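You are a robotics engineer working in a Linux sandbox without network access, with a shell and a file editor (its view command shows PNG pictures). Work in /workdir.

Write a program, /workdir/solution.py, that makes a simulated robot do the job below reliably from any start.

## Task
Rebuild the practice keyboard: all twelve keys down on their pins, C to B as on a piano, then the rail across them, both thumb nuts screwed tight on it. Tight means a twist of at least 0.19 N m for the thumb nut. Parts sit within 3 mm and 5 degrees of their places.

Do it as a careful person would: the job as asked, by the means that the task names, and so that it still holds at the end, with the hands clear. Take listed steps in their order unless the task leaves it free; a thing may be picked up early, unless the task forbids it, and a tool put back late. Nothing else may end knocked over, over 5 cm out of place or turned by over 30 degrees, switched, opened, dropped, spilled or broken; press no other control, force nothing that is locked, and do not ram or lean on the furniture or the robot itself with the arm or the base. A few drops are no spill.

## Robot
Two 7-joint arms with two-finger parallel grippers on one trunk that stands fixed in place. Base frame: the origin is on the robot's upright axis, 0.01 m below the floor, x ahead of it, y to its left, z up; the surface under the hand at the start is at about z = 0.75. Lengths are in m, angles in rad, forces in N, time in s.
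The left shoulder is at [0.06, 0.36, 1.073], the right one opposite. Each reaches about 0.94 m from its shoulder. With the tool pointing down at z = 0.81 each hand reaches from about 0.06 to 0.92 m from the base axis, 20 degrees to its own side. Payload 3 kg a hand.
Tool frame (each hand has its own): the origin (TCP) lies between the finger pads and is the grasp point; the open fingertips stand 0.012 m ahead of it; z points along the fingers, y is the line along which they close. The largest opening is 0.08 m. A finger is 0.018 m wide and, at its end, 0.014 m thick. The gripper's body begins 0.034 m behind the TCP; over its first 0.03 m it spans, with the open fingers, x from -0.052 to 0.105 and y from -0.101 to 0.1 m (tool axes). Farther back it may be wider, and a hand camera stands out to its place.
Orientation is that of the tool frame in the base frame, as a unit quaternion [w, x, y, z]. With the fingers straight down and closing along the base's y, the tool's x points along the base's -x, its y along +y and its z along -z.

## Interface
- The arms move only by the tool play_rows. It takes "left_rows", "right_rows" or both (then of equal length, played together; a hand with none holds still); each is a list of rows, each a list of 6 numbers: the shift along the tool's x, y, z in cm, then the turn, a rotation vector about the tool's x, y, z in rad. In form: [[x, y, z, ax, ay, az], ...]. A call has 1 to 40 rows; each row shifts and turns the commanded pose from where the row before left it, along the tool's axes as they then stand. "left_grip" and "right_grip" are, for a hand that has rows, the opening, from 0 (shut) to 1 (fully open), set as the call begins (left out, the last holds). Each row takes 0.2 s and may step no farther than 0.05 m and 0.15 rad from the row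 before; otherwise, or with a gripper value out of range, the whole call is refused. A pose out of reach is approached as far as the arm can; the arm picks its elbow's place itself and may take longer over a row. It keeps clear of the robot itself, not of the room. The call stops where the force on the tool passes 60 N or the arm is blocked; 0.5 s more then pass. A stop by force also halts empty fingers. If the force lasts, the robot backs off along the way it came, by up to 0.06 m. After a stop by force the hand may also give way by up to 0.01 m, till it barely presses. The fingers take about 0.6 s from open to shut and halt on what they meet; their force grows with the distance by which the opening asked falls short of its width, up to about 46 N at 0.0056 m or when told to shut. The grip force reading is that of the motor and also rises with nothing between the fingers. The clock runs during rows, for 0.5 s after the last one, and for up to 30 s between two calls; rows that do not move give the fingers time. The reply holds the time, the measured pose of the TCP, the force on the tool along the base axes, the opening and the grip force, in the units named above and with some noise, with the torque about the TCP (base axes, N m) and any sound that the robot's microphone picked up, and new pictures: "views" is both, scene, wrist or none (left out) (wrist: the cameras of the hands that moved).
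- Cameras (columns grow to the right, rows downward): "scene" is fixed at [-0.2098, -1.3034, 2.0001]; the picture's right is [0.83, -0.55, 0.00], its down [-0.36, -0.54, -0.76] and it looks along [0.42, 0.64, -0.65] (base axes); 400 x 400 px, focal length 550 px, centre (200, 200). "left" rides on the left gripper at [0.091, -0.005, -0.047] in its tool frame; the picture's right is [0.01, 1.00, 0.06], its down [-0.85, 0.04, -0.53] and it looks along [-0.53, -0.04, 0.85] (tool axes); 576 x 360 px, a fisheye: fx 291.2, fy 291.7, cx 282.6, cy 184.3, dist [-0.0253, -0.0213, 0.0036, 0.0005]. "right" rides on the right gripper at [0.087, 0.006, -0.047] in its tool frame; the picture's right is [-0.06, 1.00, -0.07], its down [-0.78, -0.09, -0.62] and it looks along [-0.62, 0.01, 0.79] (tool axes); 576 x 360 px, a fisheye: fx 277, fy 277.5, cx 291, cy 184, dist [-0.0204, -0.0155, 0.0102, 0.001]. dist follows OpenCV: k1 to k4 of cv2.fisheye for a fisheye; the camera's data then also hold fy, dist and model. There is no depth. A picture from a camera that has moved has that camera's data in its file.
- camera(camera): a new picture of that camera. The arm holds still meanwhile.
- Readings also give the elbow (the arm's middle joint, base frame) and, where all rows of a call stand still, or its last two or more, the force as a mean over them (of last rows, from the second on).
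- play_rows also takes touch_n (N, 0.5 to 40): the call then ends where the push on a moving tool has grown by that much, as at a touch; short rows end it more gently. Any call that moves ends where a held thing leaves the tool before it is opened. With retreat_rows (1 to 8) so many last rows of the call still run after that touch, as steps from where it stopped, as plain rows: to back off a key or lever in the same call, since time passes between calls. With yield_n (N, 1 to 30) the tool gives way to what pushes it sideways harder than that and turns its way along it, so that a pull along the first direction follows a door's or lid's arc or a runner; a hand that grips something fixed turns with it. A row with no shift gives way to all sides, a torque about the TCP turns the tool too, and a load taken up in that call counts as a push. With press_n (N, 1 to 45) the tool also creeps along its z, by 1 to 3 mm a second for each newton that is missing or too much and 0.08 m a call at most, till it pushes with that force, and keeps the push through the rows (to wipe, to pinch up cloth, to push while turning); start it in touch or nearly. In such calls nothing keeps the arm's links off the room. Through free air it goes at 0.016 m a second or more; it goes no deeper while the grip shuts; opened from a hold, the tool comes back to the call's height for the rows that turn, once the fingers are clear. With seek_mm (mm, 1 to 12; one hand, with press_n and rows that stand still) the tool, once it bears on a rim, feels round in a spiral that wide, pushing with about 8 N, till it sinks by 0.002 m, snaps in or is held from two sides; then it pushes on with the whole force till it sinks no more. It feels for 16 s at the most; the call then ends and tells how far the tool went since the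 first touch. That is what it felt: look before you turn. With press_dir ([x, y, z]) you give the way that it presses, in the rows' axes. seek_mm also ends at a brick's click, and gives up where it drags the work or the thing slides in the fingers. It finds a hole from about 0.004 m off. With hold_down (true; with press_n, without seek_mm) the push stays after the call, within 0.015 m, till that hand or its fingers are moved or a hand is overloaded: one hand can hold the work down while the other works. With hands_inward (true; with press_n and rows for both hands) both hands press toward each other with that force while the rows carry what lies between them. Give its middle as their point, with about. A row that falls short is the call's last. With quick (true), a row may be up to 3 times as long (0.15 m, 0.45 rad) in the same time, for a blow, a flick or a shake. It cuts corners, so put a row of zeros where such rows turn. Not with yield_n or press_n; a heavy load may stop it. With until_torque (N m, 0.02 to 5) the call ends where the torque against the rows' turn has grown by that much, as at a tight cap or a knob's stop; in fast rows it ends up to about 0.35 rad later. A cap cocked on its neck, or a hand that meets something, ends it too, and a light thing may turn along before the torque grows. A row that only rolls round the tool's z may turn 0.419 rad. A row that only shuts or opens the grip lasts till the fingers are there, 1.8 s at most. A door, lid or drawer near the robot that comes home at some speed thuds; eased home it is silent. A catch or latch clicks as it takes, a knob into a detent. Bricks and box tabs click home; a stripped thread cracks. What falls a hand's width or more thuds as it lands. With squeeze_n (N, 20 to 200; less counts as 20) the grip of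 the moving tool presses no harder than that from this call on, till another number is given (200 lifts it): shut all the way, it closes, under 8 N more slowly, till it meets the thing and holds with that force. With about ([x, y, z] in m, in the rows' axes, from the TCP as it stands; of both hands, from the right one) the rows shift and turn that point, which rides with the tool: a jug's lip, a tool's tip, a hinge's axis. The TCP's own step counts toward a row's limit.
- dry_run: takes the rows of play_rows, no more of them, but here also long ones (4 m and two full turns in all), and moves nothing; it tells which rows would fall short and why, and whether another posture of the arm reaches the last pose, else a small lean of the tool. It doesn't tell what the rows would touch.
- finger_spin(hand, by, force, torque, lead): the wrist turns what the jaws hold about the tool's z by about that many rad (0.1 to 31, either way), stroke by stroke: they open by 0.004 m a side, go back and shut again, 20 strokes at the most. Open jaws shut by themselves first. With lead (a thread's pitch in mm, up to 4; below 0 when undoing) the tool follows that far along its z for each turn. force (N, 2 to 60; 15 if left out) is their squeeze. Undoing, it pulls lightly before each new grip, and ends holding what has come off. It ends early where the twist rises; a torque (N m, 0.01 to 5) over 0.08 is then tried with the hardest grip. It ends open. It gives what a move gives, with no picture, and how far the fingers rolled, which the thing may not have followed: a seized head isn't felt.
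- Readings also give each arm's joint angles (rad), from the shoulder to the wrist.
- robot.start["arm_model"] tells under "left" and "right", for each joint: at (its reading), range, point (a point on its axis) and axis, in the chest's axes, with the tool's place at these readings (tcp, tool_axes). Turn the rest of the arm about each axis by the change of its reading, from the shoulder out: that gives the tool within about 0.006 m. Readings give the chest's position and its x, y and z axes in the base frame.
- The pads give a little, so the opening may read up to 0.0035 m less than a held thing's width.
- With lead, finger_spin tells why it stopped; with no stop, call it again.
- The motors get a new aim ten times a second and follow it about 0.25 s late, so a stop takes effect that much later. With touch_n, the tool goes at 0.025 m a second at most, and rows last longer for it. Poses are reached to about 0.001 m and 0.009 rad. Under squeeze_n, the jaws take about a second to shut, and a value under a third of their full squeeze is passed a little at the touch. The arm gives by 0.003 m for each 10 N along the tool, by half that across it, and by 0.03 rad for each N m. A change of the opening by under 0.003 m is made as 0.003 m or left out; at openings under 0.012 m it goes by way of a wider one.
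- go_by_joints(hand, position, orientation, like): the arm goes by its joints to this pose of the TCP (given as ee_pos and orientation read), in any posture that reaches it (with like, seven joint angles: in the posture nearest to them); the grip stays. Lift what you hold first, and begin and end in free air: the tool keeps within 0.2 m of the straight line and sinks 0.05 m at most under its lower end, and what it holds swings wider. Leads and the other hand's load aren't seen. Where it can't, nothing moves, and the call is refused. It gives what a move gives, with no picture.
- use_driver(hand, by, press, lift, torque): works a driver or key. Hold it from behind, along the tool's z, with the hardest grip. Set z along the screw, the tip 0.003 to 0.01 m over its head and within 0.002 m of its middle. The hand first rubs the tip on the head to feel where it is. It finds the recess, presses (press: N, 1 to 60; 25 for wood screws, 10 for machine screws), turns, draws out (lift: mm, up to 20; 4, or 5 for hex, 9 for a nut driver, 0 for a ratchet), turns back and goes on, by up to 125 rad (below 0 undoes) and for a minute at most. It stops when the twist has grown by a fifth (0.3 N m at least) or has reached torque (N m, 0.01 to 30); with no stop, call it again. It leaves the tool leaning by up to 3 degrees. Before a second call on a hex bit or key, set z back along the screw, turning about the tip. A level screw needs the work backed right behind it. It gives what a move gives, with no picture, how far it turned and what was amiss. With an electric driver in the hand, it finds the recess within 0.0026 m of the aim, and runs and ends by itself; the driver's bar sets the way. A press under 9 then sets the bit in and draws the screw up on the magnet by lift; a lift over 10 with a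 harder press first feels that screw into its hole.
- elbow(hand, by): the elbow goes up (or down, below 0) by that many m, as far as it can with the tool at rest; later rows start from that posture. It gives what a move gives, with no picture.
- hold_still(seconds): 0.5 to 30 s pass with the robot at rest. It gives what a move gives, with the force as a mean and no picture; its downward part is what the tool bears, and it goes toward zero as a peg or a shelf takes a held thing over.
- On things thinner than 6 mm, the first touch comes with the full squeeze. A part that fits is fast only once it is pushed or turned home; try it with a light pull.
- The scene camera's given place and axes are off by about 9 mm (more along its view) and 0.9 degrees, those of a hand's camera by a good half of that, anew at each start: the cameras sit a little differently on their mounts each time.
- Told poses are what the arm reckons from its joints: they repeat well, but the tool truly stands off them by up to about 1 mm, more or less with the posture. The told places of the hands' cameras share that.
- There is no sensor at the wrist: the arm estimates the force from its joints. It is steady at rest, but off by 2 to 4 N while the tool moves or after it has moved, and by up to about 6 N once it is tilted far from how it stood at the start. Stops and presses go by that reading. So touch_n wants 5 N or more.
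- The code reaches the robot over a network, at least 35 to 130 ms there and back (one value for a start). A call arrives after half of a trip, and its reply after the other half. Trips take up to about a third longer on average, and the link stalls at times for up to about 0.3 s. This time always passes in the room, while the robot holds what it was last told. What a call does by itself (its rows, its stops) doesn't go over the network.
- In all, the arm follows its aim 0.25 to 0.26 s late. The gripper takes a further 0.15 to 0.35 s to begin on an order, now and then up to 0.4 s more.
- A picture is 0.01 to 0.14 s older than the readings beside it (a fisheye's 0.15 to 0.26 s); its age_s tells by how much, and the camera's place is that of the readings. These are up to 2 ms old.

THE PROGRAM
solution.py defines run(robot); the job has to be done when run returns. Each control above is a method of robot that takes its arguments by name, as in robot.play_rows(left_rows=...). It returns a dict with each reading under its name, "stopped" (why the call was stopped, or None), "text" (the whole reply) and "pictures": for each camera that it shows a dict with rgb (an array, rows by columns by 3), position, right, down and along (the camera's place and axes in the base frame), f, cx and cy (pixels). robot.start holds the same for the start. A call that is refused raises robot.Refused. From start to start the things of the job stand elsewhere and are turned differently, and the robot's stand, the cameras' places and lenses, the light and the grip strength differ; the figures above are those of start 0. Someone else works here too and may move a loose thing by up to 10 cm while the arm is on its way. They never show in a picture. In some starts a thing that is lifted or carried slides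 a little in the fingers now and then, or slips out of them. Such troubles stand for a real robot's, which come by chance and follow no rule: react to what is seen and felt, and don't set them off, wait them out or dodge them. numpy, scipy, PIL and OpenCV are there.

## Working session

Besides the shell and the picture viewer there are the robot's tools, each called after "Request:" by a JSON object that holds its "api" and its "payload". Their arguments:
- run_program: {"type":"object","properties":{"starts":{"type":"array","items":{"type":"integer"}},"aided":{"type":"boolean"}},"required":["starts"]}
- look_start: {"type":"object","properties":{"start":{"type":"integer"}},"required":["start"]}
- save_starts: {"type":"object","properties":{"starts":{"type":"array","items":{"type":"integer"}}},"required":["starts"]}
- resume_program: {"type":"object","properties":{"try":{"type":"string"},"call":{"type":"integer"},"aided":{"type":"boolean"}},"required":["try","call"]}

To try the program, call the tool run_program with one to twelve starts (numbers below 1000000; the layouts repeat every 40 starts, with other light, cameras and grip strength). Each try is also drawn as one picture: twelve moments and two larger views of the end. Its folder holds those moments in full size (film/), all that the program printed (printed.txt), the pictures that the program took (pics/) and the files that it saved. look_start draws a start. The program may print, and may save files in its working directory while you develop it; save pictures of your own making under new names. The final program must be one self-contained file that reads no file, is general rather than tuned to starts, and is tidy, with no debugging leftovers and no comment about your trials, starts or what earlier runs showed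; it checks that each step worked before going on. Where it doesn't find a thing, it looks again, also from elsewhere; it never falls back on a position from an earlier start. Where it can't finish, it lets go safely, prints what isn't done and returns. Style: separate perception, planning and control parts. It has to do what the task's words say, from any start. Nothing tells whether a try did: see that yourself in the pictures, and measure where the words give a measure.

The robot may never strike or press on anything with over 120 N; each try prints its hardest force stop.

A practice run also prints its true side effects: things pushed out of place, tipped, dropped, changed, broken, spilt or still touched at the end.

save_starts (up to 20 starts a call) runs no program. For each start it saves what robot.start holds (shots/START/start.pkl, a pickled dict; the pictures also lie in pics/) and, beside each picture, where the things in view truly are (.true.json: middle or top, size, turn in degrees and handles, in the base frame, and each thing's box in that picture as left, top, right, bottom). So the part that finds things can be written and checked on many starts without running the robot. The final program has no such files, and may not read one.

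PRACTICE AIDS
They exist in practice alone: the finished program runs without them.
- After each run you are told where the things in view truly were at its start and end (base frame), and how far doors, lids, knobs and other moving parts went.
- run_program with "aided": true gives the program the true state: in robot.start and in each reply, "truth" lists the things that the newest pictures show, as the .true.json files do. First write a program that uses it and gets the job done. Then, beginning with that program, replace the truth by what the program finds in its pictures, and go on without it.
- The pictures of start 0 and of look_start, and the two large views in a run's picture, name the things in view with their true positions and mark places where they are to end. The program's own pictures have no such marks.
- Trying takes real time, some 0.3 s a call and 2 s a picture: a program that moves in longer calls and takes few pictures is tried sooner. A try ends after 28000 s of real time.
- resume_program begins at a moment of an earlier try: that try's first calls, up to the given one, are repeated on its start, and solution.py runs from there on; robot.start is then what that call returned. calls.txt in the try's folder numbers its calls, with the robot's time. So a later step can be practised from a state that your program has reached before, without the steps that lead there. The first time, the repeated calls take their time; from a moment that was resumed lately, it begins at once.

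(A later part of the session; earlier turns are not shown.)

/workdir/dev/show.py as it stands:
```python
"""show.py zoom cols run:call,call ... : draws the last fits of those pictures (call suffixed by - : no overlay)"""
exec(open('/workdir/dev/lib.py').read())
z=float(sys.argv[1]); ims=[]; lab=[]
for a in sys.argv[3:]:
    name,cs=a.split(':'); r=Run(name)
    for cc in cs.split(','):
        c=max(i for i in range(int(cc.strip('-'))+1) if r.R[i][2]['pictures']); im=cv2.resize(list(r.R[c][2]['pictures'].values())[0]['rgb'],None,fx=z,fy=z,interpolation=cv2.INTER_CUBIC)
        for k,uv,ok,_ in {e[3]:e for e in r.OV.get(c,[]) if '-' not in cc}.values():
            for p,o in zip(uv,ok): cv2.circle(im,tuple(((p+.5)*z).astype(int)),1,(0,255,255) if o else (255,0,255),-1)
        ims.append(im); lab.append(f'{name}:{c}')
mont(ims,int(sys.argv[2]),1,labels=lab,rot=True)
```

```bash
cd /workdir && cat src/b_shapes.py src/c_views.py
```

```text
# ======================================================================================
# Shapes, at nominal size. Own axes: x to the player's right, y to the back, z up.
# ======================================================================================

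KEY_ORDER = ['C', 'black', 'D', 'black', 'E', 'F', 'black', 'G', 'black', 'A', 'black', 'B']
HEAD_OFFSETS = {'C': 4.74, 'D': 0.0, 'E': -4.74, 'F': 5.1, 'G': 1.7, 'A': -1.7, 'B': -5.1}
LETTERS = list(HEAD_OFFSETS)
LETTER_Y = -130.0
WHITE_PITCH = 23.75
PIN_XS = WHITE_PITCH * np.r_[np.arange(0.5, 5) * 3 / 5 - 3.5, np.arange(0.5, 7) * 4 / 7 - 0.5]
BALANCE_Y, PIN_SPAN, PIN_TIP = 16.7, 90.6, 59.5
STUD_X, STUD_Y, STUD_TIP = 97.0, -3.45, 77.0
FELT_Y, FELT_SPAN = -90.1, 200.7
KEY_BED, RAIL_BED, NUT_BED = 30.0, 49.0, 63.0
KEY_HALF, KEY_TOP, KEY_TAIL = 6.33, 16.0, 115.1
PLUG_YS = (101.0, 110.0)
NUT_HEAD = 11.3

# How the colour changes across an edge, going inward: weights of red, green and blue.
ANY, GREENER, BLUER = (0, 0, 0), (-1, 1, 0), (-0.3, 0, 1)
LIGHTER, DARKER = (0, 0.65, 0.35), (0, -1, 0)

# The letters on the white keys, one character per square millimetre.
GLYPHS = """
............. ............. ............. ++++++++++++. ............. ............. .............
............. ............. +###++++++... +####+++++#+. ............. ............. ++++++++.....
...++++++##+. +##+++++++... +###.....++.. .+###.....++. ...+++++++... ....+##+..... +####++##+...
..###.....++. +##+...+##+.. .##+.....+... .+###.....++. .+##+....++.. ....####..... .+##+..+###..
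.+##......++. .##+....###.. +##+......... .+###........ .##+......+.. ....++##+.... .+##+...###..
.##+......... +##+....+##+. +##+......... .+###........ +##.......... ...++.###.... .+##+...###..
+##+......... +##+....+##+. +###...++.... .+###....+... ###.......... ...+..+##.... .+##+..+##+..
+##+......... +##+....+##+. +###+++#+.... .+###+..++... ##+.......... ..++..+##+... .+##+++##+...
+##+......... +##+....+##+. .###...++.... .+###+++#+... ##+.....+++.. ..++...###... .+##++++##+..
+##+......... +##+....+##+. .###......... .+###...++... ###.....+##+. ..#++++###+.. .+##+...+##+.
+##+......... .##+....+##+. +##+......... .+##+....+... +##.....+##.. .++....+##+.. .+##+....###.
.###.......+. .##+....+##.. .##+......+.. .+##+........ .##+....+##.. .+......###.. .+##+....###.
.+##+.....++. .##+...+##+.. +##+......+.. .+###........ ..##+...+##.. ++......+##+. .+##+....###.
..+##++..+++. +##++++++.... +###++++++#.. .+###........ ...+++++++... ++......+###. .+##+...+##+.
....+++++++.. ............. ++++++++++... +####++...... ............. +........++.. ++#+++++++...
"""


class Shape:
    """Boxes that fill a thing, and sample points on the edges that show it in a picture."""

    def __init__(self, width=0.0, height=0.0):
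        self.width, self.height = width, height
        self.boxes = np.zeros((0, 4, 4))
        self.edges = np.zeros((0, 5, 3))
        self.radii = np.zeros(0)
        self.upright = pose()

    def add_box(self, xs, ys, zs):
        self.boxes = joined([self.boxes, [box(xs, ys, zs)]])

    def add_edge(self, start, end, inward, facing, tone, count, radius=0.0):
        """An edge that shows from the side it is facing; with a radius, one outline of a rod."""
        along = unit(np.subtract(end, start))
        points = np.linspace(start, end, count + 2)[1:-1]
        rows = [[point, along, inward, facing, tone] for point in points]
        self.edges = np.concatenate([self.edges, np.reshape(rows, (-1, 5, 3))])
        self.radii = np.append(self.radii, [radius] * count)

    def add_rectangle(self, xs, ys, z, tone, counts, facing=lambda inward: UP):
        """A level outline, with so many points on its front, right, back and left side."""
        ends = np.array([(xs[i], ys[j], z) for i, j in ((0, 0), (1, 0), (1, 1), (0, 1))])
        for start, end, count in zip(ends, np.roll(ends, -1, 0), counts):
            inward = np.cross(UP, unit(end - start))
            self.add_edge(start, end, inward, facing(inward), tone, count)

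    def add_circle(self, centre, radius, tone, count, facing=lambda inward: UP, plane=pose()):
        for angle in np.linspace(0, 2 * np.pi, count, endpoint=False):
            inward, along = (plane @ turn(z=angle))[:3, :2].T
            point = centre - radius * inward
            self.add_edge(point - along, point + along, inward, facing(inward), tone, 1)

    def add_rod(self, x, y, zs, radius, tone, count):
        for side in (-radius, radius):
            self.add_edge((x, y, zs[0]), (x, y, zs[1]), UP, UP, tone, count, side)

    def tip_over(self, motion):
        """Moves the shape, and then lets its first box rest on the level of its origin."""
        self.upright = shift(z=-corners(motion @ self.boxes[:1])[:, 2].min()) @ motion
        self.boxes = self.upright @ self.boxes
        self.edges = self.edges @ motion[:3, :3].T
        self.edges[:, 0] += place(self.upright)


def felt_shape():
    """The frame's two green felts: their far edges show at their top, their near ones at their foot."""
    shape = Shape()
    for ys, top, foot, counts in (((-120.06, -60.12), 21.7, 20.2, (24, 10) * 2),
                                  ((97.84, 123.34), 30.05, 27.9, (30, 6) * 2)):
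        shape.add_rectangle((-83.55, 83.55), ys, top, GREENER, counts, lambda inward: inward + 0.3 * UP)
        shape.add_rectangle((-83.55, 83.55), ys, foot, GREENER, counts, lambda inward: -inward)
    return shape


def frame_shape():
    shape = felt_shape()
    shape.add_box((-108.5, 108.5), (-144.5, 143.2), (0, 17.5))
    shape.add_box((-86, 86), (-144.5, -134), (17, 40))
    shape.add_box((-86, 86), (10.7, 22.7), (17, 27))
    shape.add_box((-84.7, 84.7), (95.4, 125.8), (17, 27))
    shape.add_rectangle((-108.3, 108.3), (25, 142.9), 17, ANY, (0, 14, 24, 14), lambda inward: inward)
    shape.add_rectangle((-86, 86), (12.75, 20.61), 28.74, DARKER, (30, 0) * 2)
    shape.add_rectangle((-86, 86), (10.7, 22.66), 19.75, LIGHTER, (24, 0) * 2, lambda inward: -inward)
    shape.add_rectangle((-84.67, 84.67), (95.35, 125.83), 19.75, LIGHTER, (24, 6) * 2, lambda inward: -inward)
    for side in (-1, 1):
        x = side * STUD_X
        shape.add_box((side * 86, side * 108.5), (-143, 17), (17, 49))
        shape.add_box((x - 2.5, x + 2.5), (STUD_Y - 2.5, STUD_Y + 2.5), (49, STUD_TIP))
        shape.add_rod(x, STUD_Y, (52, 74), 3.1, BLUER, 8)
    for x, (y, tip) in itertools.product(PIN_XS, ((BALANCE_Y, PIN_TIP), (BALANCE_Y + PIN_SPAN, 55))):
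        shape.add_box((x - 1.5, x + 1.5), (y - 1.5, y + 1.5), (27, tip))
        shape.add_rod(x, y, (27, tip), 1.45, ANY, 3)
    return shape


def key_shape(kind):
    """A key with its origin under the balance hole; 'white' stands for one whose letter is unread."""
    shape = Shape(2 * KEY_HALF, KEY_TOP)
    stem = (-KEY_HALF, KEY_HALF)
    shape.add_box(stem, (-101.5, KEY_TAIL), (0, KEY_TOP))
    for y, half in ((0, 2.78), (PIN_SPAN, 3.26)):
        shape.add_rectangle((-2.04, 2.04), (y - half, y + half), KEY_TOP, DARKER, (2, 1) * 2)
    if kind == 'black':
        shape.add_box((-4.7, 4.7), (-96, -34.5), (KEY_TOP, 27))
        shape.add_rectangle(stem, (-30, KEY_TAIL), KEY_TOP, LIGHTER, (0, 20, 3, 20))
        shape.add_rectangle(stem, (-101.5, -34.5), KEY_TOP, DARKER, (0, 0, 3, 0), lambda inward: -inward)
        shape.add_rectangle((-4.5, 4.5), (-96, -34.5), 27, DARKER, (0, 8, 3, 8), lambda inward: inward)
        return shape
    shape.add_rectangle(stem, (-102.7, KEY_TAIL), KEY_TOP, LIGHTER, (0, 28, 3, 28))
    shape.add_rectangle(stem, (-147.4, -28.25), KEY_TOP, BLUER, (3, 0, 3, 0))
    if kind == 'white':
        shape.add_box((-16.5, 16.5), (-147.4, -102.7), (0, KEY_TOP))
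    else:
        head = (HEAD_OFFSETS[kind] - 11.38, HEAD_OFFSETS[kind] + 11.38)
        shape.add_box(head, (-147.4, -102.7), (0, KEY_TOP))
        shape.add_rectangle(head, (-147.4, -102.7), KEY_TOP, LIGHTER, (0, 6) * 2)
    return shape


def rail_shape():
    shape = Shape(22.0, 14.0)
    shape.add_box((-108.5, 108.5), (-11, 11), (0, 14))
    shape.add_rectangle((-108.5, 108.5), (-11, 11), 14, ANY, (28, 5) * 2)
    for side in (-1, 1):
        shape.add_circle((side * STUD_X, 0, 14), 3.3, DARKER, 10)
    return shape


def nut_shape():
    shape = Shape(25.3, 16.0)
    shape.add_box((-12.2, 12.2), (-4, 4), (0, 16))
    shape.boxes = np.array([turn(z=angle) @ shape.boxes[0] for angle in np.arange(4) * np.pi / 4])
    shape.add_circle((0, 0, 16), 3.0, DARKER, 12)
    shape.add_circle((0, 0, 16), 12.3, ANY, 24)
    return shape


def tumbled_key_shape(family, roll):
    """A key that lies on a side, where two grey plugs show, or on its top."""
    if roll == np.pi:
        shape = key_shape(family)
        shape.upright = shift(z=KEY_TOP) @ turn(y=roll)
        return shape
    shape = Shape(KEY_TOP, 2 * KEY_HALF)
    shape.boxes = SHAPES[family].boxes
    face, forward = np.array([-np.sign(roll), 0, 0]), (0, -1, 0)
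    lines = [((-100, 0), (KEY_TAIL, 0), UP, LIGHTER, 20), ((KEY_TAIL, 0), (KEY_TAIL, KEY_TOP), forward, ANY, 2),
             ((-30 if family == 'black' else -100, KEY_TOP), (KEY_TAIL, KEY_TOP), -UP, LIGHTER, 18)]
    if family == 'black':
        lines += [((-100, 4), (-34.5, 4), UP, DARKER, 8), ((-34.5, 4), (-34.5, KEY_TOP), forward, DARKER, 3)]
    for start, end, inward, tone, count in lines:
        shape.add_edge((KEY_HALF * face[0], *start), (KEY_HALF * face[0], *end), inward, face, tone, count)
    for y in PLUG_YS:
        shape.add_circle((KEY_HALF * face[0], y, 8), 4.2, DARKER, 7, lambda inward: face, turn(y=np.pi / 2))
    shape.tip_over(turn(y=roll) @ shift(z=-KEY_TOP / 2))
    return shape


def tumbled_nut_shape(roll):
    """A nut that lies rolled about y, with its origin under the middle of its knurled head."""
    shape = Shape(25.3, 16 if roll == np.pi else 24)
    for radius, zs in ((12.3, (6.7, 16)), (8.6, (0, 6.7))):
        spoke = box((-radius, radius), (-radius / 3, radius / 3), zs)
        shape.boxes = joined([shape.boxes, [turn(z=angle) @ spoke for angle in np.arange(4) * np.pi / 4]])
        shape.add_rod(0, 0, zs, radius, ANY, 4)
    for z, radius, face in ((16, 12.3, UP), (6.7, 12.3, -UP), (0, 8.6, -UP)):
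        shape.add_circle((0, 0, z), radius, ANY, 24, lambda inward: face)
        shape.add_circle((0, 0, z), radius, ANY, 16, lambda inward: -inward)
    for z, face in ((16, UP), (0, -UP)):
        shape.add_circle((0, 0, z), 3.0, DARKER, 12, lambda inward: face)
    shape.tip_over(turn(y=roll) @ shift(z=-NUT_HEAD))
    return shape


@functools.cache
def tumbled_shape(family, roll):
    return tumbled_nut_shape(roll) if family == 'nut' else tumbled_key_shape(family, roll)


def gripper_boxes(opening):
    """The fingers, the palm, the wrist and the cameras, in the tool's axes."""
    fingers = [box((-half, half), (side * opening / 2, side * (opening / 2 + thickness)), zs)
               for side in (-1, 1)
               for half, thickness, zs in ((9.5, 14.5, (-2, 12.5)), (10, 21, (-16, -2)), (11, 28, (-34, -16)))]
    return np.array(fingers + [box((-23, 23), (-102, 102), (-60, -34)), box((-32, 32), (-104, 104), (-105, -60)),
                               box((-45, 45), (-45, 45), (-170, -105)), box((-53, 0), (-18, 18), (-83, -44)),
                               box((0, 112), (-32, 32), (-120, -34))])


SHAPES = {kind: key_shape(kind) for kind in LETTERS + ['white', 'black']}
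SHAPES.update(rail=rail_shape(), nut=nut_shape(), frame=frame_shape(), felts=felt_shape())


@dataclass(eq=False)
class Placed:
    """Something whose pose and size a fit may adjust."""
    pose: np.ndarray = field(default_factory=pose)
    scale: float = 1.0


@dataclass(eq=False)
class Body(Placed):
    """The frame or a part. `roll` tells how far from upright it has tumbled; `reading` sums up how well
    each letter matched on a white key."""
    kind: str = 'frame'
    roll: float = 0.0
    reading: np.ndarray = field(default_factory=lambda: np.zeros(len(LETTERS)))

    @property
    def shape(self):
        return tumbled_shape(self.family, self.roll) if self.roll else SHAPES[self.kind]

    @property
    def family(self):
        return 'white' if self.kind in LETTERS else self.kind

    @property
    def matrix(self):
        return self.pose @ np.diag([self.scale] * 3 + [1.0])

    @property
    def boxes(self):
        return self.matrix @ self.shape.boxes

    def point(self, x=0.0, y=0.0, z=0.0):
        return transform(self.matrix, (x, y, z))

    def moved_to(self, new_pose):
        return Body(new_pose, self.scale, self.kind, self.roll)

    def as_if(self, other):
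        """The pose in which the same part, modelled as lying on another side, covers this one."""
        return self.matrix @ self.shape.upright @ inverse(other.matrix @ other.shape.upright) @ other.pose


# ======================================================================================
# Perception: pictures, and fitting shapes to their edges
# ======================================================================================

def shades_of(colours):
    """Logarithmic colours, whose differences do not depend on the light's strength."""
    return np.log(np.maximum(colours, 0) + 8)


class View:
    """A picture of a hand's fisheye camera. `mount` corrects the told camera pose for all pictures
    of that hand, `wobble` for this one alone."""

    def __init__(self, picture, mount, tool, opening):
        self.image = np.asarray(picture['rgb'], np.float32)
        self.focal = np.array([picture['f'], picture['fy']])
        self.centre = np.array([picture['cx'], picture['cy']])
        self.distortion = np.append(np.array(picture['dist'])[::-1], 1.0)
        axes = np.column_stack([picture['right'], picture['down'], picture['along']])
        self.told = pose(1000 * np.array(picture['position']), Rotation.from_matrix(axes).as_matrix())
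        self.mount, self.wobble = mount, Placed()
        self.fingers = grown(tool @ gripper_boxes(opening + 3)[:6], 1.5 + opening / 30)

    @property
    def pose(self):
        return self.told @ self.mount.pose @ self.wobble.pose

    @property
    def eye(self):
        return place(self.pose)

    def project(self, points):
        local = transform(inverse(self.pose), points)
        radius = length(local[..., :2]) + 1e-12
        angle = np.arctan2(radius, local[..., 2])
        bent = angle * np.polyval(self.distortion, np.minimum(angle, 1.2) ** 2)
        return local[..., :2] * (bent / radius)[..., None] * self.focal + self.centre

    def frames(self, pixels, border=3):
        inside = (pixels > border) & (pixels < np.array(self.image.shape[1::-1]) - 1 - border)
        return inside.all(-1) & (length((pixels - self.centre) / self.focal) < 0.92)

    def shows(self, points, blockers=()):
        return self.frames(self.project(points)) & ~hidden(self.eye, points, joined([self.fingers, *blockers]))

    def colours(self, pixels):
        pixels = pixels.astype(np.float32)
        return cv2.remap(self.image, pixels[..., 0], pixels[..., 1], cv2.INTER_CUBIC,
                         borderMode=cv2.BORDER_REPLICATE)

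    def shades_at(self, points):
        return shades_of(self.colours(self.project(points)[None])[0])

    def flattened(self, plane, xs, ys):
        """The picture as it lies on a plane: its colours, their places, and where it is valid."""
        grid = np.stack(np.broadcast_arrays(xs[None], ys[:, None], 0.0), -1)
        points = transform(plane, grid)
        pixels = self.project(points)
        return self.colours(pixels), points, self.frames(pixels)

    def from_above(self, z, step):
        """The picture as it lies on the level plane at this height, around the camera."""
        span = 1.1 * (self.eye[2] - z)
        steps = np.arange(-span, span, step)
        return self.flattened(shift(*self.eye[:2], z), steps, steps)


@dataclass
class Trace:
    """A body's edge points that a view should show, and the edges that were found beside them."""
    view: View
    body: Body
    points: np.ndarray
    found: np.ndarray
    normals: np.ndarray
    weights: np.ndarray

    def errors(self, offset=0.0):
        pixels = self.view.project(transform(self.body.matrix, self.points) + offset)
        return ((pixels - self.found) * self.normals).sum(1)

    def confirmed(self):
        return (self.weights > 0) & (abs(self.errors()) < 1.3)


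def outline(view, body, blockers):
    """A body's visible edge points, with their directions, inward directions and tones."""
    edges, radii = body.shape.edges, body.shape.radii
    points = transform(body.matrix, edges[:, 0])
    along, inward, facing = (edges[:, k] @ body.pose[:3, :3].T for k in (1, 2, 3))
    sight = unit(view.eye - points)
    bulge = unit(np.cross(along, sight)) * radii[:, None] * body.scale
    points, inward = points + bulge, np.where(radii[:, None] == 0, inward, -unit(bulge))
    seen = np.where(radii == 0, (sight * facing).sum(1) > 0.25, abs((sight * along).sum(1)) < 0.85)
    seen &= view.frames(view.project(points), 5)
    if seen.any():
        seen[seen] = view.shows(points[seen], [blockers])
    return points[seen], along[seen], inward[seen], edges[seen, 4]


def edge_axes(view, points, along, inward):
    """The directions in a picture along edges and inward across them."""
    pixels = view.project(points)
    tangents = unit(view.project(points + 0.1 * along) - pixels)
    normals = tangents[:, ::-1] * (1, -1)
    return tangents, normals * np.sign(((view.project(points + 0.1 * inward) - pixels) * normals).sum(1))[:, None]


def edge_response(slopes, tones):
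    """How well rows of colour changes agree with the tone that each row's edge should have."""
    return np.where(tones.any(1)[:, None], (slopes * tones[:, None]).sum(2), length(slopes) / 1.7)


def slide_onto_edges(views, body, offsets):
    """Moves a body by the offset that lays its edges best on those of the pictures; returns how well, up to 1."""
    scores = [np.zeros((10, len(offsets)))]
    for view in views:
        points, along, inward, tones = outline(view, body, grown(body.boxes, -0.4))
        if len(points):
            pixels, normals = view.project(points[:, None] + offsets), edge_axes(view, points, along, inward)[1][:, None]
            inner, outer = (np.log(np.maximum(view.colours(pixels + side * normals), 0) + 20) for side in (0.8, -0.8))
            scores.append(np.tanh(edge_response(inner - outer, tones) / 0.2))
    scores = np.concatenate(scores).mean(0)
    body.pose = shift(*offsets[scores.argmax()]) @ body.pose
    return scores.max()


def trace(view, body, blockers, reach):
    """Searches up to `reach` millimetres across each visible edge of a body for that edge."""
    points, along, inward, tones = outline(view, body, blockers)
    pixels = view.project(points)
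    if len(points) == 0:
        return Trace(view, body, points, pixels, pixels, np.zeros(0))
    tangents, normals = edge_axes(view, points, along, inward)
    limits = np.clip(reach * view.focal[0] / length(points - view.eye), 2, 30)[:, None]
    across = np.arange(-limits.max() - 1.5, limits.max() + 1.6, 0.5)
    lines = pixels[:, None] + across[:, None] * normals[:, None]
    profiles = np.mean([view.colours(lines + step * tangents[:, None]) for step in (-1.5, -0.5, 0.5, 1.5)], 0)
    response = edge_response(2 * gaussian_filter1d(profiles, 1.0, axis=1, order=1), tones)
    before, here, after = response[:, :-2], response[:, 1:-1], response[:, 2:]
    distance = abs(across[1:-1]) / limits
    merit = ((here >= before) & (here > after) & (distance <= 1)) * here * np.exp(-distance ** 2)
    best = np.arange(len(points)), merit.argmax(1)
    refinement = 0.25 * (before - after)[best] / np.minimum((before - 2 * here + after)[best], -1e-6)
    found = pixels + (across[1:-1][best[1]] + np.clip(refinement, -0.5, 0.5))[:, None] * normals
    weights = (merit[best] > 2.5) * np.clip(here[best] / 10, 0, 1)
    return Trace(view, body, transform(inverse(body.matrix), points), found, normals, weights)


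def slack(x=0.0, y=0.0, z=0.0, about_x=0.0, about_y=0.0, about_z=0.0, scale=0.0):
    """How far a fit may be expected to move a thing along and about its own axes, and to resize it."""
    return np.maximum([x, y, z, about_x, about_y, about_z, scale], 1e-7)


def even_slack(distance, angle):
    return slack(*[distance] * 3, *[angle] * 3)


class Fit:
    """Robust least squares that lays bodies' edges on those of the pictures.

    `slacks` holds what may be adjusted; `carriers` tells which body rides on which."""

    def __init__(self, views, bodies, slacks, others=(), carriers=None):
        self.views, self.bodies, self.others = views, bodies, others
        self.carriers = carriers or {}
        self.columns = {thing: np.arange(7) + 7 * k for k, thing in enumerate(slacks)}
        self.slacks = np.concatenate(list(slacks.values()))
        self.moved = np.zeros(len(self.slacks))

    def run(self, *reaches):
        for reach in reaches:
            blockers = grown(joined(body.boxes for body in [*self.bodies, *self.others]), -0.4)
            traces = [trace(view, body, blockers, reach) for view in self.views for body in self.bodies]
            for tolerance in (1.5 * reach, 0.7 * reach):
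                self._apply(self._solve(traces, max(tolerance, 0.8)))
        return traces

    def _derivatives(self, found, errors):
        """For each adjustable thing, how the errors of a trace change with its pose and size."""
        body, view = found.body, found.view
        points = transform(body.matrix, found.points)
        slopes = np.stack([(found.errors(0.01 * axis) - errors) / 0.01 for axis in np.eye(3)], 1)
        carrier = self.carriers.get(body)
        for thing, origin, sign in ((body, body, 1), (carrier, carrier, 1),
                                    (view.mount, view, -1), (view.wobble, view, -1)):
            if thing in self.columns:
                axes, levers = origin.pose[:3, :3], points - place(origin.pose)
                yield self.columns[thing], sign * np.column_stack(
                    [slopes @ axes, np.cross(levers, slopes) @ axes, (slopes * levers).sum(1)])

    def _solve(self, traces, tolerance):
        normal, gradient = np.eye(len(self.moved)), self.moved / self.slacks
        for found in traces:
            errors = found.errors()
            blocks = list(self._derivatives(found, errors)) if len(errors) else []
            if blocks:
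                columns = np.concatenate([block[0] for block in blocks])
                jacobian = np.hstack([block[1] for block in blocks]) * self.slacks[columns]
                weights = (found.weights / (1 + (errors / tolerance) ** 2) / (0.7 * tolerance)) ** 2
                normal[np.ix_(columns, columns)] += jacobian.T @ (jacobian * weights[:, None])
                gradient[columns] += jacobian.T @ (weights * errors)
        return -np.linalg.solve(normal, gradient) * self.slacks

    def _apply(self, step):
        self.moved += step
        for thing, columns in self.columns.items():
            change = step[columns]
            motion = thing.pose @ shift(*change[:3]) @ turn(*change[3:6]) @ inverse(thing.pose)
            thing.scale *= 1 + change[6]
            for moved in [thing] + [rider for rider, carrier in self.carriers.items() if carrier is thing]:
                moved.pose = motion @ moved.pose


def support(traces, *bodies):
    """The share of the bodies' visible edge points that the pictures confirm, and how many there are."""
    confirmed = np.concatenate([found.confirmed() for found in traces if found.body in bodies])
    return confirmed.sum() / max(len(confirmed), 1), len(confirmed)
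```

```bash
cd /workdir && python dev/show.py 1.1 3 025_start23:155-,159-,491-,495,497,502 && echo ok
```

```text
ok
```

```bash
cd /workdir && cat src/f_plan.py src/g_control.py
```

```text
# ======================================================================================
# Planning
# ======================================================================================

TRAVEL_HEIGHT = 120.0
EASY_X = 520.0
HANDOVER_OPENING = 36.0


def other_hand(hand):
    return 'left' if hand == 'right' else 'right'


def yaw_and_lean(tool):
    """Splits a tool's orientation into a turn about the vertical and a lean away from it."""
    axis = np.cross(-UP, tool[:3, 2])
    lean = unit(axis) * np.arctan2(length(axis), -tool[2, 2])
    return heading(turn(*-lean) @ tool @ FINGERS_DOWN), lean


class Reach:
    """Which poses an arm can take with its elbow up."""

    def __init__(self, start, hand):
        model = start['arm_model'][hand]
        joints = 1000 * np.array(model['point'])
        to_tool = 1000 * np.array(model['tcp']) - joints[5]
        self.side = SIDES[hand]
        self.shoulder = 1000 * np.array(start['chest position']) + joints[1] @ np.array(start['chest axes'])
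        self.upper_arm, self.forearm = length(joints[3] - joints[1]), length(joints[5] - joints[3])
        self.forearm_crook = np.arccos(abs(unit(joints[5] - joints[3]) @ model['axis'][4]))
        self.hand_length = abs(to_tool @ model['axis'][6])
        self.wrist_offset = length(np.cross(to_tool, model['axis'][6]))
        self.roll_sign = np.sign(to_tool @ model['axis'][6])
        self.roll_middle = np.mean(model['range'][6]) * self.roll_sign
        self.roll_range = np.ptp(model['range'][6]) / 2

    def azimuth(self, tool):
        x, y, _ = place(tool @ shift(z=-self.hand_length)) - self.shoulder
        return np.arctan2(y, x)

    def roll(self, tool):
        """How far the last joint stands from the middle of its range."""
        return wrap(self.azimuth(tool) - yaw_and_lean(tool)[0] - self.roll_middle)

    def unwrapped_yaw(self, tool):
        return self.azimuth(tool) - self.roll_middle - self.roll(tool)

    def wrist(self, tool, approach):
        """Where the wrist is when the arm comes from this direction."""
        axis = tool[:3, 2]
        return place(tool) - self.hand_length * axis - self.wrist_offset * unit(approach - (approach @ axis) * axis)

    def stretch(self, tool):
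        """The line from the shoulder to the wrist."""
        return self.wrist(tool, place(tool @ shift(z=-self.hand_length)) - self.shoulder) - self.shoulder

    def spare_length(self, tool):
        return self.upper_arm + self.forearm - length(self.stretch(tool))

    def forearm_line(self, tool):
        """The level direction of the forearm, and how far it dips below that."""
        line = self.stretch(tool)
        bend = (line @ line + self.forearm ** 2 - self.upper_arm ** 2) / (2 * self.forearm * length(line))
        return unit(line * (1, 1, 0)), np.arccos(min(bend, 1)) + self.forearm_crook - np.arcsin(unit(line)[2])

    def wrist_bend(self, tool):
        """How much more the fingers dip than the forearm."""
        outward, dip = self.forearm_line(tool)
        return np.arctan2(-tool[2, 2], tool[:3, 2] @ outward) - dip

    def wrist_boxes(self, tool):
        """The wrist's housing, which hangs low when the fingers point outward."""
        outward, dip = self.forearm_line(tool)
        forearm = np.cos(dip) * outward - np.sin(dip) * UP
        hinge = unit(np.cross(forearm, tool[:3, 2]))
        level = unit(np.cross(hinge, UP))
        housing = pose(self.wrist(tool, forearm), np.column_stack([level, hinge, np.cross(level, hinge)]))
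        return housing @ np.array([box((-x, x), (-58, 130), (-z, z)) for x, z in ((25, 56), (42, 50), (56, 37))])

    def strain(self, tool):
        """Zero for an easy pose, more toward the arm's limits and infinite beyond them."""
        sideways_lean = abs((turn(z=-self.azimuth(tool)) @ tool)[1, 2])
        spare, spare_roll = self.spare_length(tool), self.roll_range - abs(self.roll(tool)) - 1.5 * sideways_lean
        across, radius = -self.side * tool[1, 3], length((place(tool) - self.shoulder)[:2])
        if spare < 4 or spare_roll < 0.25 or across > 290 or radius < 220 or self.wrist_bend(tool) < -0.3:
            return np.inf
        return np.maximum([(45 - spare) / 20, (9 - spare) / 2, 0.8 - spare_roll, across / 400,
                           4 * (0.15 - self.wrist_bend(tool))], 0).sum()

    def allows(self, tool, obstacles):
        """Tells whether the arm gets to a pose with its wrist clear of the obstacles."""
        upright = tool[2, 2] < -0.97
        return np.isfinite(self.strain(tool)) and (upright or gap(self.wrist_boxes(tool), obstacles) > 4.5)


@dataclass
class Move:
    """One part taken by one hand to its seat, to the other hand for an onward move, or to a spot on the table."""
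    hand: str
    part: Body
    grip: np.ndarray
    play: float
    goal: np.ndarray
    seat: Seat = None
    cost: float = 0.0
    onward: 'Move' = None


@dataclass
class Rake:
    """Shut fingers that slide a part to where it can be gripped, from behind it or from on top."""
    hand: str
    part: Body
    start: np.ndarray
    end: np.ndarray
    cost: float
    on_top: bool = False


def opening_for(part, play):
    return part.shape.width * part.scale + 2 * play


def fingers_at(height, tilt):
    """The tool pose, tilted about the closing line, with the fingertips at this height."""
    return shift(z=height + 12 * np.cos(tilt) + 7.5 * abs(np.sin(tilt))) @ turn(y=tilt) @ FINGERS_DOWN


def clears_level(tool, z):
    return gap(tool @ gripper_boxes(30), np.array([box((-2000, 2000), (-2000, 2000), (z - 500, z))])) > 0.3


def tumbled_nut_grips(nut):
    """Grips across the head of a nut that does not stand on its collar."""
    head = transform(nut.shape.upright, (0, 0, NUT_HEAD)) * nut.scale
    yaws = np.arange(0, 2 * np.pi, np.pi / 8 if nut.roll == np.pi else np.pi)
    options = [(2 * abs(tilt) - depth / 8, shift(*head) @ turn(z=yaw) @ turn(y=tilt) @ shift(z=12 - depth) @ FINGERS_DOWN)
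               for yaw, tilt, depth in itertools.product(yaws, (0, -0.2, 0.2, -0.38, 0.38, 0.6, 0.88), (2, -1, -5))]
    return sorted((option for option in options if clears_level(option[1], 0)), key=lambda option: option[0])


def grips(part):
    """The tool poses, in a part's own axes, in which it can be held; the best come first."""
    if part.kind == 'nut':
        spots = [(0.0, turn(z=angle)) for angle in np.arange(32) * 13 * np.pi / 16]
        spots += [(2.0, spot @ turn(z=np.pi / 32)) for _, spot in spots]
        depths, tilts = {12.5: 0.0, 10.0: 0.5, 8.0: 1.0}, (0.2, 0.35, 0.5, 0.54, 0.56, 0.58, 0.65)
    elif part.kind == 'rail':
        spots = [(abs(x + 30) / 25, turn(z=angle) @ shift(x * part.scale))
                 for x in range(-100, 101, 10) for angle in (0, np.pi)]
        depths, tilts = {11.0: 0.0, 6.5: 1.5}, (0.25, 0.5)
    else:
        front = -84 if part.kind != 'black' else -18 if part.roll else -90
        spots = [(abs(y - 30) / 50 + 0.3 * (angle > 0), shift(y=y * part.scale) @ turn(z=angle))
                 for y in range(front, 115, 6) for angle in (-np.pi / 2, np.pi / 2)]
        depths, tilts = {12.5: 0.0, 10.0: 0.7, 7.0: 1.7}, (0.2, 0.4)
    tilts = [0.0] + [sign * tilt for tilt in tilts for sign in (-1, 1)]
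    options = []
    for (spot_cost, spot), (depth, depth_cost), tilt in itertools.product(spots, depths.items(), tilts):
        short = 19 * tilt if part.kind == 'nut' else 0
        options.append((spot_cost + depth_cost * (1 + 5 * abs(tilt)) + 5 * abs(tilt),
                        spot @ shift(short) @ fingers_at(max(part.shape.height - depth, 3) * part.scale, tilt)))
    return sorted(options, key=lambda option: option[0])


class Planner:
    """Chooses which part goes next, by which hand and with which grip."""

    COSTLIEST_FITTING_GRIP = {'nut': 1.1, 'rail': 2.4, 'white': 2.6, 'black': 2.6}

    def __init__(self, bench, reaches):
        self.bench, self.reaches = bench, reaches
        self.known_grips = {}
        self.failed_grips = []

    def grips(self, part):
        key = part.family, part.roll
        if key not in self.known_grips:
            self.known_grips[key] = tumbled_nut_grips(part) if part.roll and part.kind == 'nut' else grips(part)
        return self.known_grips[key]

    def pickups(self, part, plays, obstacles, costliest=np.inf):
        """Yields the cost, hand, grip and finger play with which a part can be taken where it lies."""
        obstacles = obstacles[length(obstacles[:, :3, 3] - part.point()) < 400]
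        for cost, grip in self.grips(part):
            if cost > costliest:
                return
            tool = part.pose @ grip
            if any(length(place(tool) - place(failed)) < 10 and tool[:3, 0] @ failed[:3, 0] > 0.9
                   for failed in self.failed_grips):
                continue
            for play in plays:
                if gap(tool @ gripper_boxes(opening_for(part, play)), obstacles) > min(0.75 * play, 3):
                    for hand, reach in self.reaches.items():
                        if reach.allows(tool, obstacles):
                            yield cost + reach.strain(tool) + 4 / play, hand, grip, play
                    break

    def release_height(self, part, grip, goal, seat):
        """How far above its seat a part has to be let go for the fingers to stay clear; None if too far."""
        obstacles = self.bench.obstacles(*self.bench.loose)
        hand = joined(goal @ grip @ gripper_boxes(opening_for(part, play)) for play in (-0.5, 4))
        lowest = None
        for height in np.arange(seat.highest_release * part.scale, -0.5, -1.0):
            if gap(shift(z=height) @ hand, obstacles) < 1.2:
                break
            lowest = height
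        return lowest

    def seat_goals(self, part):
        """The empty seats for a part, each with every pose in which it may sit there."""
        turns = {'nut': np.arange(8) * np.pi / 4, 'rail': (0, np.pi)}.get(part.kind, (0,))
        return [(seat, self.bench.seat_pose(seat) @ turn(z=angle))
                for seat in self.bench.empty_seats() if seat.kind == part.kind for angle in turns]

    def fitting_move(self, part, plays, obstacles):
        """The best way to take a part straight to its seat, if there is one."""
        best = None
        pickups = self.pickups(part, plays, obstacles, self.COSTLIEST_FITTING_GRIP[part.family])
        for tried, (pick_cost, hand, grip, play) in enumerate(pickups):
            if best and tried > 24:
                break
            for seat, goal in self.seat_goals(part):
                cost = pick_cost + 1.5 * self.reaches[hand].strain(goal @ grip)
                if part.kind == 'nut':
                    cost += 1 - unit(place(goal) - self.bench.frame.point()) @ (goal @ grip)[:3, 0]
                if cost < (best.cost if best else np.inf) and self.release_height(part, grip, goal, seat) is not None:
                    best = Move(hand, part, grip, play, goal, seat, cost)
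        return best

    def free_spots(self, part):
        """Yields poses on bare table, with room for the fingers, where a part could be laid; nearest first."""
        bench = self.bench
        obstacles = bench.obstacles(part)
        frame = bench.frame.boxes[:1]
        spots = bench.free_table[::3]
        for spot in spots[np.argsort(length(spots - part.point()[:2]) + 0.5 * abs(spots[:, 0] - 480))]:
            for angle in (0, np.pi) if part.kind != 'rail' else (0, np.pi / 2):
                laid = part.moved_to(shift(*spot, bench.table) @ turn(z=heading(bench.frame.pose) + angle))
                if gap(laid.boxes, frame) > 50 and gap(laid.boxes, obstacles) > 24 and bench.bare_under(laid.boxes):
                    yield laid

    def best_pickups(self, part, plays, count=40):
        pickups = self.pickups(part, plays, self.bench.obstacles(part))
        return sorted(itertools.islice(pickups, count), key=lambda pickup: pickup[0])

    def relay_move(self, part, pickups, useful=lambda laid: True):
        """A way to lay a part on a free spot that `useful` accepts, if there is one."""
        obstacles = self.bench.obstacles(part)
        turns = {'nut': np.arange(8) * np.pi / 4, 'rail': (0, np.pi)}.get(part.kind, (0,))
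        for laid in itertools.islice(self.free_spots(part), 0, 600 if pickups else 0, 3):
            for (cost, hand, grip, play), angle in itertools.product(pickups[:8], turns):
                reach, goal = self.reaches[hand], laid.pose @ turn(z=angle)
                if (reach.strain(goal @ grip) < 1 and reach.allows(goal @ grip, obstacles)
                        and gap(goal @ grip @ gripper_boxes(opening_for(part, 5)), obstacles) > 4):
                    if useful(laid):
                        return Move(hand, part, grip, play, goal, None, cost)
                    break
        return None

    def straight_move(self, parts, plays):
        moves = [self.fitting_move(part, plays, self.bench.obstacles(part)) for part in parts]
        return min(filter(None, moves), key=lambda move: move.cost - (move.part.kind == 'black'), default=None)

    def two_step_move(self, parts, plays):
        """Lays a part where it can be taken to its seat from."""
        for part in parts:
            def easy_from(laid):
                onward = self.fitting_move(laid, (5,), self.bench.obstacles(part))
                return onward and self.reaches[onward.hand].strain(laid.pose @ onward.grip) < 0.6

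            move = self.relay_move(part, self.best_pickups(part, plays), easy_from)
            if move:
                return move
        return None

    def clearing_move(self, parts, plays):
        """Lays aside another part that keeps the fingers from one of these."""
        for part, other in itertools.product(parts, self.bench.loose):
            if other is not part and gap(part.boxes, other.boxes) < 22:
                move = self.relay_move(other, self.best_pickups(other, plays))
                if move:
                    return move
        return None

    def rakes(self, part, plays, hand, share, pull):
        """Yields the ways to draw a bar in by this much, at this share of its half length from the middle."""
        bar, reach, obstacles = part.boxes[0], self.reaches[hand], self.bench.obstacles(part)
        across, along = sorted(bar[:3, :2].T, key=length)
        outward = unit(across) * np.sign(across @ (place(bar) - reach.shoulder))
        lever = np.sign(share) * np.hypot(share, 1) * along
        pivot = shift(*place(bar) + share * along - lever)
        swing = turn(z=np.arctan2(pull * np.cross(outward, lever)[2], lever @ lever))
        swung = part.moved_to(pivot @ swing @ inverse(pivot) @ part.pose)
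        onward = gap(swung.boxes, obstacles) > 15 and next(self.pickups(swung, plays, obstacles), None)
        if not onward:
            return
        behind = place(bar) + share * along + (length(across) + 17) * outward
        for tilt, skew in itertools.product((0.2, 0.35, 0.5, 0.65), (0, -0.3, 0.3)):
            facing = turn(z=np.arctan2(-outward[1], -outward[0]) + skew)
< truncated lines 302-303 >
...outward) @ start for way in np.linspace(0, pull + 6, 4)]
            if all(reach.allows(tool, obstacles) and gap(tool @ gripper_boxes(0), obstacles) > 4 for tool in path):
                yield Rake(hand, part, start, path[-1], onward[0] + reach.strain(start) + 3 * tilt + abs(skew))

    def raking_move(self, parts, plays):
        """Swings one end of a bar to where it can be gripped."""
        ways = list(itertools.product(self.reaches, (-0.8, -0.4, 0.4, 0.8), (40, 60, 80)))
        rakes = [rake for part in parts if part.kind != 'nut' for way in ways for rake in self.rakes(part, plays, *way)]
        return min(rakes, key=lambda rake: rake.cost, default=None)

    def drags(self, part, plays, angle, distance):
        """Yields the ways to slide a part this way and this far with the fingertips on its top."""
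        obstacles, body = self.bench.obstacles(part), part.boxes[0]
        way = turn(z=heading(part.pose) + angle)[:3, 0]
        shifts = [shift(*step * way) for step in np.linspace(0, distance, 5)]
        gaps = [gap(moved @ part.boxes, obstacles) for moved in shifts]
        if min(gaps) < min(gaps[0], 3) or gaps[-1] < 20 or not self.bench.bare_under([shifts[-1] @ body]):
            return
        along = max(body[:3, :2].T, key=length)
        for share, yaw in itertools.product((0, -0.45, 0.45, -0.85, 0.85) if part.kind != 'nut' else (0,), range(4)):
            spot = part.point(z=part.shape.height) + share * along + 3 * way
            path = [moved @ shift(*spot) @ turn(z=heading(part.pose) + yaw * np.pi / 2) @ fingers_at(0, 0)
                    for moved in shifts]
            hands = [tool @ gripper_boxes(0) for tool in path]
            if gap(joined(hands), obstacles) > plays[-1] and gap(hands[0], part.boxes) > -5:
                for hand, reach in self.reaches.items():
                    cost = reach.strain(path[0]) + reach.strain(path[-1]) + abs(share) + distance / 100
                    if np.isfinite(cost):
                        yield Rake(hand, part, path[0], path[-1], cost + abs(way @ unit(along)), on_top=True)

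    def dragging_move(self, parts, plays):
        """Slides a part away from what leaves the fingers no room."""
        ways = list(itertools.product(np.arange(8) * np.pi / 4, (35, 60)))
        drags = [drag for part in parts if gap(part.boxes, self.bench.obstacles(part)) < 20
                 for way in ways for drag in self.drags(part, plays, *way)]
        return min(drags, key=lambda drag: drag.cost, default=None)

    def rescuing_move(self):
        """Fetches a nut from behind the frame while the keys are not yet in the hand's way."""
        bench = self.bench
        keys = [Body(bench.seat_pose(seat), bench.frame.scale, seat.kind) for seat in KEY_SEATS]
        keyboard = grown(joined(body.boxes for body in [bench.frame, *keys]), 2)
        nuts = [part for part in bench.loose if part.kind == 'nut' and not part.roll]
        return self.two_step_move([nut for nut in nuts if not any(self.pickups(nut, (3,), keyboard, 2.6))], (3, 2))

    def tippings(self, nut, plays):
        """Yields ways to take a tumbled nut and set it down at the origin, so that it falls on toward its
        collar or, at a higher cost, lies as before."""
        for cost, hand, grip, play in self.pickups(nut, plays, self.bench.obstacles(nut)):
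            for tilt in (0.88, 0.65, -0.15, -0.38, np.arcsin(grip[2, 0])):
                tipped = turn(y=tilt) @ FINGERS_DOWN @ inverse(grip)
                tipped = shift(z=-transform(tipped, nut.shape.edges[:, 0] * nut.scale)[:, 2].min()) @ tipped
                roll = np.arccos(np.clip((tipped @ nut.shape.upright)[2, 2], -1, 1))
                falls = roll < 0.55 or roll < nut.roll - 1.2
                if (falls or abs(roll - nut.roll) < 0.01) and clears_level(tipped @ grip, 0):
                    yield Move(hand, nut, grip, play, tipped, None, cost + 3 * roll + 10 * (not falls))

    def tipping_move(self, nut, plays):
        """Tips a tumbled nut toward upright, on a spot with room for the leaning hand."""
        obstacles = self.bench.obstacles(nut)
        spots = list(itertools.islice(self.free_spots(nut.moved_to(shift(EASY_X, *nut.point()[1:]))), 0, 400, 4))
        moves = sorted(self.tippings(nut, plays), key=lambda move: move.cost)
        for move, laid, yaw in itertools.product(moves[:2] + moves[2::9], spots, np.arange(8) * 3 * np.pi / 4):
            reach, goal = self.reaches[move.hand], shift(*laid.point()) @ turn(z=yaw) @ move.goal
            tool = goal @ move.grip
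            hand = tool @ gripper_boxes(opening_for(nut, 5))
            if (reach.strain(tool) < 0.3 and reach.allows(tool, obstacles) and gap(hand, obstacles) > 15
                    and self.bench.bare_under(hand[:7])):
                return replace(move, goal=goal)
        return None

    def meetings(self, key, turned, hand, grip):
        """Yields the cost, the held key's pose and the other hand's grip for ways to hand it over."""
        giver, taker = self.reaches[hand], self.reaches[other_hand(hand)]
        change = inverse(key.pose) @ key.as_if(turned)
        upright_grips = [other for cost, other in self.grips(turned) if other[2, 2] < -0.99 and other[2, 3] < 16.5]
        others = [other for other in upright_grips
                  if gap(grip @ gripper_boxes(HANDOVER_OPENING), change @ other @ gripper_boxes(HANDOVER_OPENING)) > 20]
        for yaw, share, other in itertools.product(np.arange(12) * np.pi / 6, (0.35, 0.5, 0.65), others[:2]):
            meeting = (shift(EASY_X, 0, self.bench.table + 240) @ turn(z=yaw)
                       @ turn(y=share * (turned.roll - key.roll)))
            given, taken = meeting @ grip, meeting @ change @ other
            apart = giver.side * (transform(given, (0, 0, -200)) - transform(taken, (0, 0, -200)))[1]
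            cost = giver.strain(given) + taker.strain(taken) + 4 * abs(share - 0.5) - apart / 300
            if apart > 250 and np.isfinite(cost):
                yield cost, meeting, other

    def handover_move(self, key, plays):
        """Passes a tumbled key to the other hand, which lays it down a quarter turn nearer to upright."""
        turned = Body(key.pose, key.scale, key.family, key.roll - np.copysign(np.pi / 2, key.roll))
        for cost, hand, grip, play in self.best_pickups(key, plays, 200):
            for _, meeting, other in sorted(self.meetings(key, turned, hand, grip), key=lambda way: way[0])[:1]:
                onward = self.relay_move(turned, [(0, other_hand(hand), other, 5)])
                if onward:
                    return Move(hand, key, grip, play, meeting, None, cost, onward)
        return None

    def righting_move(self, parts, plays):
        moves = ((self.tipping_move if part.kind == 'nut' else self.handover_move)(part, plays) for part in parts)
        return next(filter(None, moves), None)

    def spinning_grip(self, seat):
        """The hand, and its pose in the seat's axes, that can best turn a nut on its stud."""
        def cost(choice):
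            reach, tool = self.reaches[choice[0]], self.bench.seat_pose(seat) @ choice[1]
            outward = np.sign(seat.position[0]) * choice[1][0, 0]
            return reach.strain(tool) + reach.strain(tool @ turn(z=0.5)) - outward

        poses = [turn(z=angle) @ fingers_at(5.5, 0) for angle in np.arange(8) * np.pi / 4]
        return min(itertools.product(self.reaches, poses), key=cost)

    def refined(self, move):
        """The same move after a closer look at the part, or a like one; None if there is none any more."""
        part, obstacles = move.part, self.bench.obstacles(move.part)
        hand = part.pose @ move.grip @ gripper_boxes(opening_for(part, move.play))
        if gap(hand, obstacles) > min(0.6 * move.play, 2.5):
            return move
        other = not part.roll and self.best_move([part], (self.straight_move, self.two_step_move))
        return other if other and other.hand == move.hand else None

    def best_move(self, parts, strategies):
        for plays, strategy in itertools.product(((5, 3, 2), (1.2,)), strategies):
            move = strategy(parts, plays)
            if move:
                return move
        return None

    def next_move(self):
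        wanted = {seat.kind for seat in self.bench.open_seats()}
        parts = [part for part in self.bench.loose if part.kind in wanted]
        upright, tumbled = [part for part in parts if not part.roll], [part for part in parts if part.roll]
        move = (self.rescuing_move()
                or self.best_move(upright, (self.straight_move, self.two_step_move, self.clearing_move))
                or self.best_move(tumbled, (self.righting_move, self.clearing_move))
                or self.best_move(parts, (self.raking_move, self.dragging_move)))
        if not move and self.failed_grips:
            self.failed_grips.clear()
            return self.next_move()
        return move


# ======================================================================================
# Control: one arm
# ======================================================================================

STILL = [0.0] * 6
TOUCH = 9.0


class Arm:
    """Moves one hand by rows, and keeps track of the pose that it was last told."""

    def __init__(self, robot, hand):
        self.robot, self.hand = robot, hand
        self.reply = robot.start
        self.reach = Reach(robot.start, hand)
        self.mount = Placed()
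        self.aim = self.tool
        camera = inverse(self.tool) @ self.view().told
        self.gaze = shift(*place(camera)) @ turn(y=np.arctan2(camera[0, 2], camera[2, 2]) + 0.12)

    def reading(self, name):
        return self.reply[f'{self.hand}_{name}']

    @property
    def tool(self):
        rotation = Rotation.from_quat(np.roll(self.reading('orientation'), -1)).as_matrix()
        return pose(1000 * np.array(self.reading('ee_pos')), rotation)

    @property
    def opening(self):
        return 1000 * self.reading('opening')

    def holds(self, part):
        return -4.5 < self.opening - opening_for(part, 0) < 2.5

    def view(self):
        return View(self.reply['pictures'][self.hand], self.mount, self.tool, self.opening)

    def play(self, rows, opening=None, **options):
        """Plays rows; returns why they were stopped, or None."""
        if opening is not None:
            options[f'{self.hand}_grip'] = float(np.clip(opening / FULL_OPENING, 0, 1))
        for first in range(0, len(rows), 40):
            self.reply = self.robot.play_rows(**{f'{self.hand}_rows': rows[first:first + 40]}, **options)
            for row in rows[first:first + 40]:
                self.aim = self.aim @ shift(*10 * np.array(row[:3])) @ turn(*row[3:])
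            if self.reply['stopped'] or 'press_n' in options or 'now the measured' in self.reply['text']:
                self.aim = self.tool
                break
        return self.reply['stopped']

    def skill(self, name, **options):
        """Runs one of the robot's own routines with this hand; returns why it stopped, or None."""
        self.reply = getattr(self.robot, name)(hand=self.hand, **options)
        self.aim = self.tool
        return self.reply['stopped']

    def rows_to(self, target, step):
        """Rows along a straight line, turning the way round that the last joint allows."""
        start, end = (np.r_[place(tool), yaw_and_lean(tool)[1], self.reach.unwrapped_yaw(tool)]
                      for tool in (self.aim, target))
        way = end - start
        count = int(np.ceil(max(length(way[:3]) / step, (length(way[3:6]) + abs(way[6])) / 0.14, 1)))
        rows, last = [], self.aim
        for state in np.linspace(start, end, count + 1)[1:]:
            tool = shift(*state[:3]) @ turn(*state[3:6]) @ turn(z=state[6]) @ FINGERS_DOWN
            change, last = inverse(last) @ tool, tool
            rows.append(np.r_[place(change) / 10, turn_vector(change)].tolist())
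        return rows

    def move(self, target, step=40.0, **options):
        """Goes through free air."""
        stopped = self.play(self.rows_to(target, step), **options)
        if stopped or length(place(self.tool) - place(target)) > 12:
            raise Setback(stopped.split(';')[0] if stopped else f'a pose was out of the {self.hand} hand\'s reach')

    def creep(self, target, touch=TOUCH):
        """Goes slowly, making up for how the tool stands off its aim; tells whether it met something."""
        aim = target @ inverse(self.tool) @ self.aim
        return bool(self.play(self.rows_to(aim, 5.0), touch_n=touch))

    def home_in(self, target, tolerance=0.5):
        """Trims the measured pose toward a target close by."""
        for _ in range(4):
            error = inverse(target) @ self.tool
            if length((place(self.tool) - place(target))[:2]) < tolerance and abs(heading(error)) < tolerance / 120:
                break
            self.move(target @ inverse(self.tool) @ self.aim)
        log('  home', _, place(self.tool) - place(target), 1e3 * turn_vector(inverse(target) @ self.tool))  #dbg

    def set_fingers(self, opening):
        self.play([STILL], opening)

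    def look(self):
        self.play([STILL], views='wrist')
        return self.view()

    def within_reach(self, tool):
        """This pose, drawn toward the shoulder as far as is needed to reach it."""
        inward = unit((self.reach.shoulder - place(tool)) * (1, 1, 0))
        while self.reach.spare_length(tool) < 15:
            tool = shift(*5 * inward) @ tool
        return tool

    def viewpoint(self, point, distance, yaw, slant):
        """The tool pose from which the camera looks at a point, slanting this far from straight down."""
        gaze = shift(*point) @ turn(z=yaw) @ turn(y=-slant) @ shift(z=distance) @ FINGERS_DOWN
        return self.within_reach(gaze @ inverse(self.gaze))

    def centre_wrist(self):
        """Rolls the tool till the last joint stands in the middle of its range."""
        roll = self.reach.roll_middle - self.reach.roll_sign * self.reading('joint angles')[6]
        self.play([[0, 0, 0, 0, 0, float(roll) / 12]] * 12)

    @property
    def twisted(self):
        """Tells whether the upper arm has swung round, which leaves the shoulder little room."""
        return abs(self.reading('joint angles')[2]) > 1.3

    def untwist(self):
        """Goes by the joints to the usual posture for the pose that the tool has."""
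        roll = self.reach.roll_sign * (self.reach.roll(self.tool) + self.reach.roll_middle)
        self.skill('go_by_joints', position=self.reading('ee_pos'), orientation=self.reading('orientation'),
                   like=[float(angle) for angle in (self.reach.azimuth(self.tool), 0.3, 0, 1.9, 0, 1, roll)])

    def raise_elbow(self, sag):
        """Brings the elbow back up if it has swung down by more than this."""
        if abs(self.reading('joint angles')[2]) > sag:
            self.skill('elbow', by=0.15)
```

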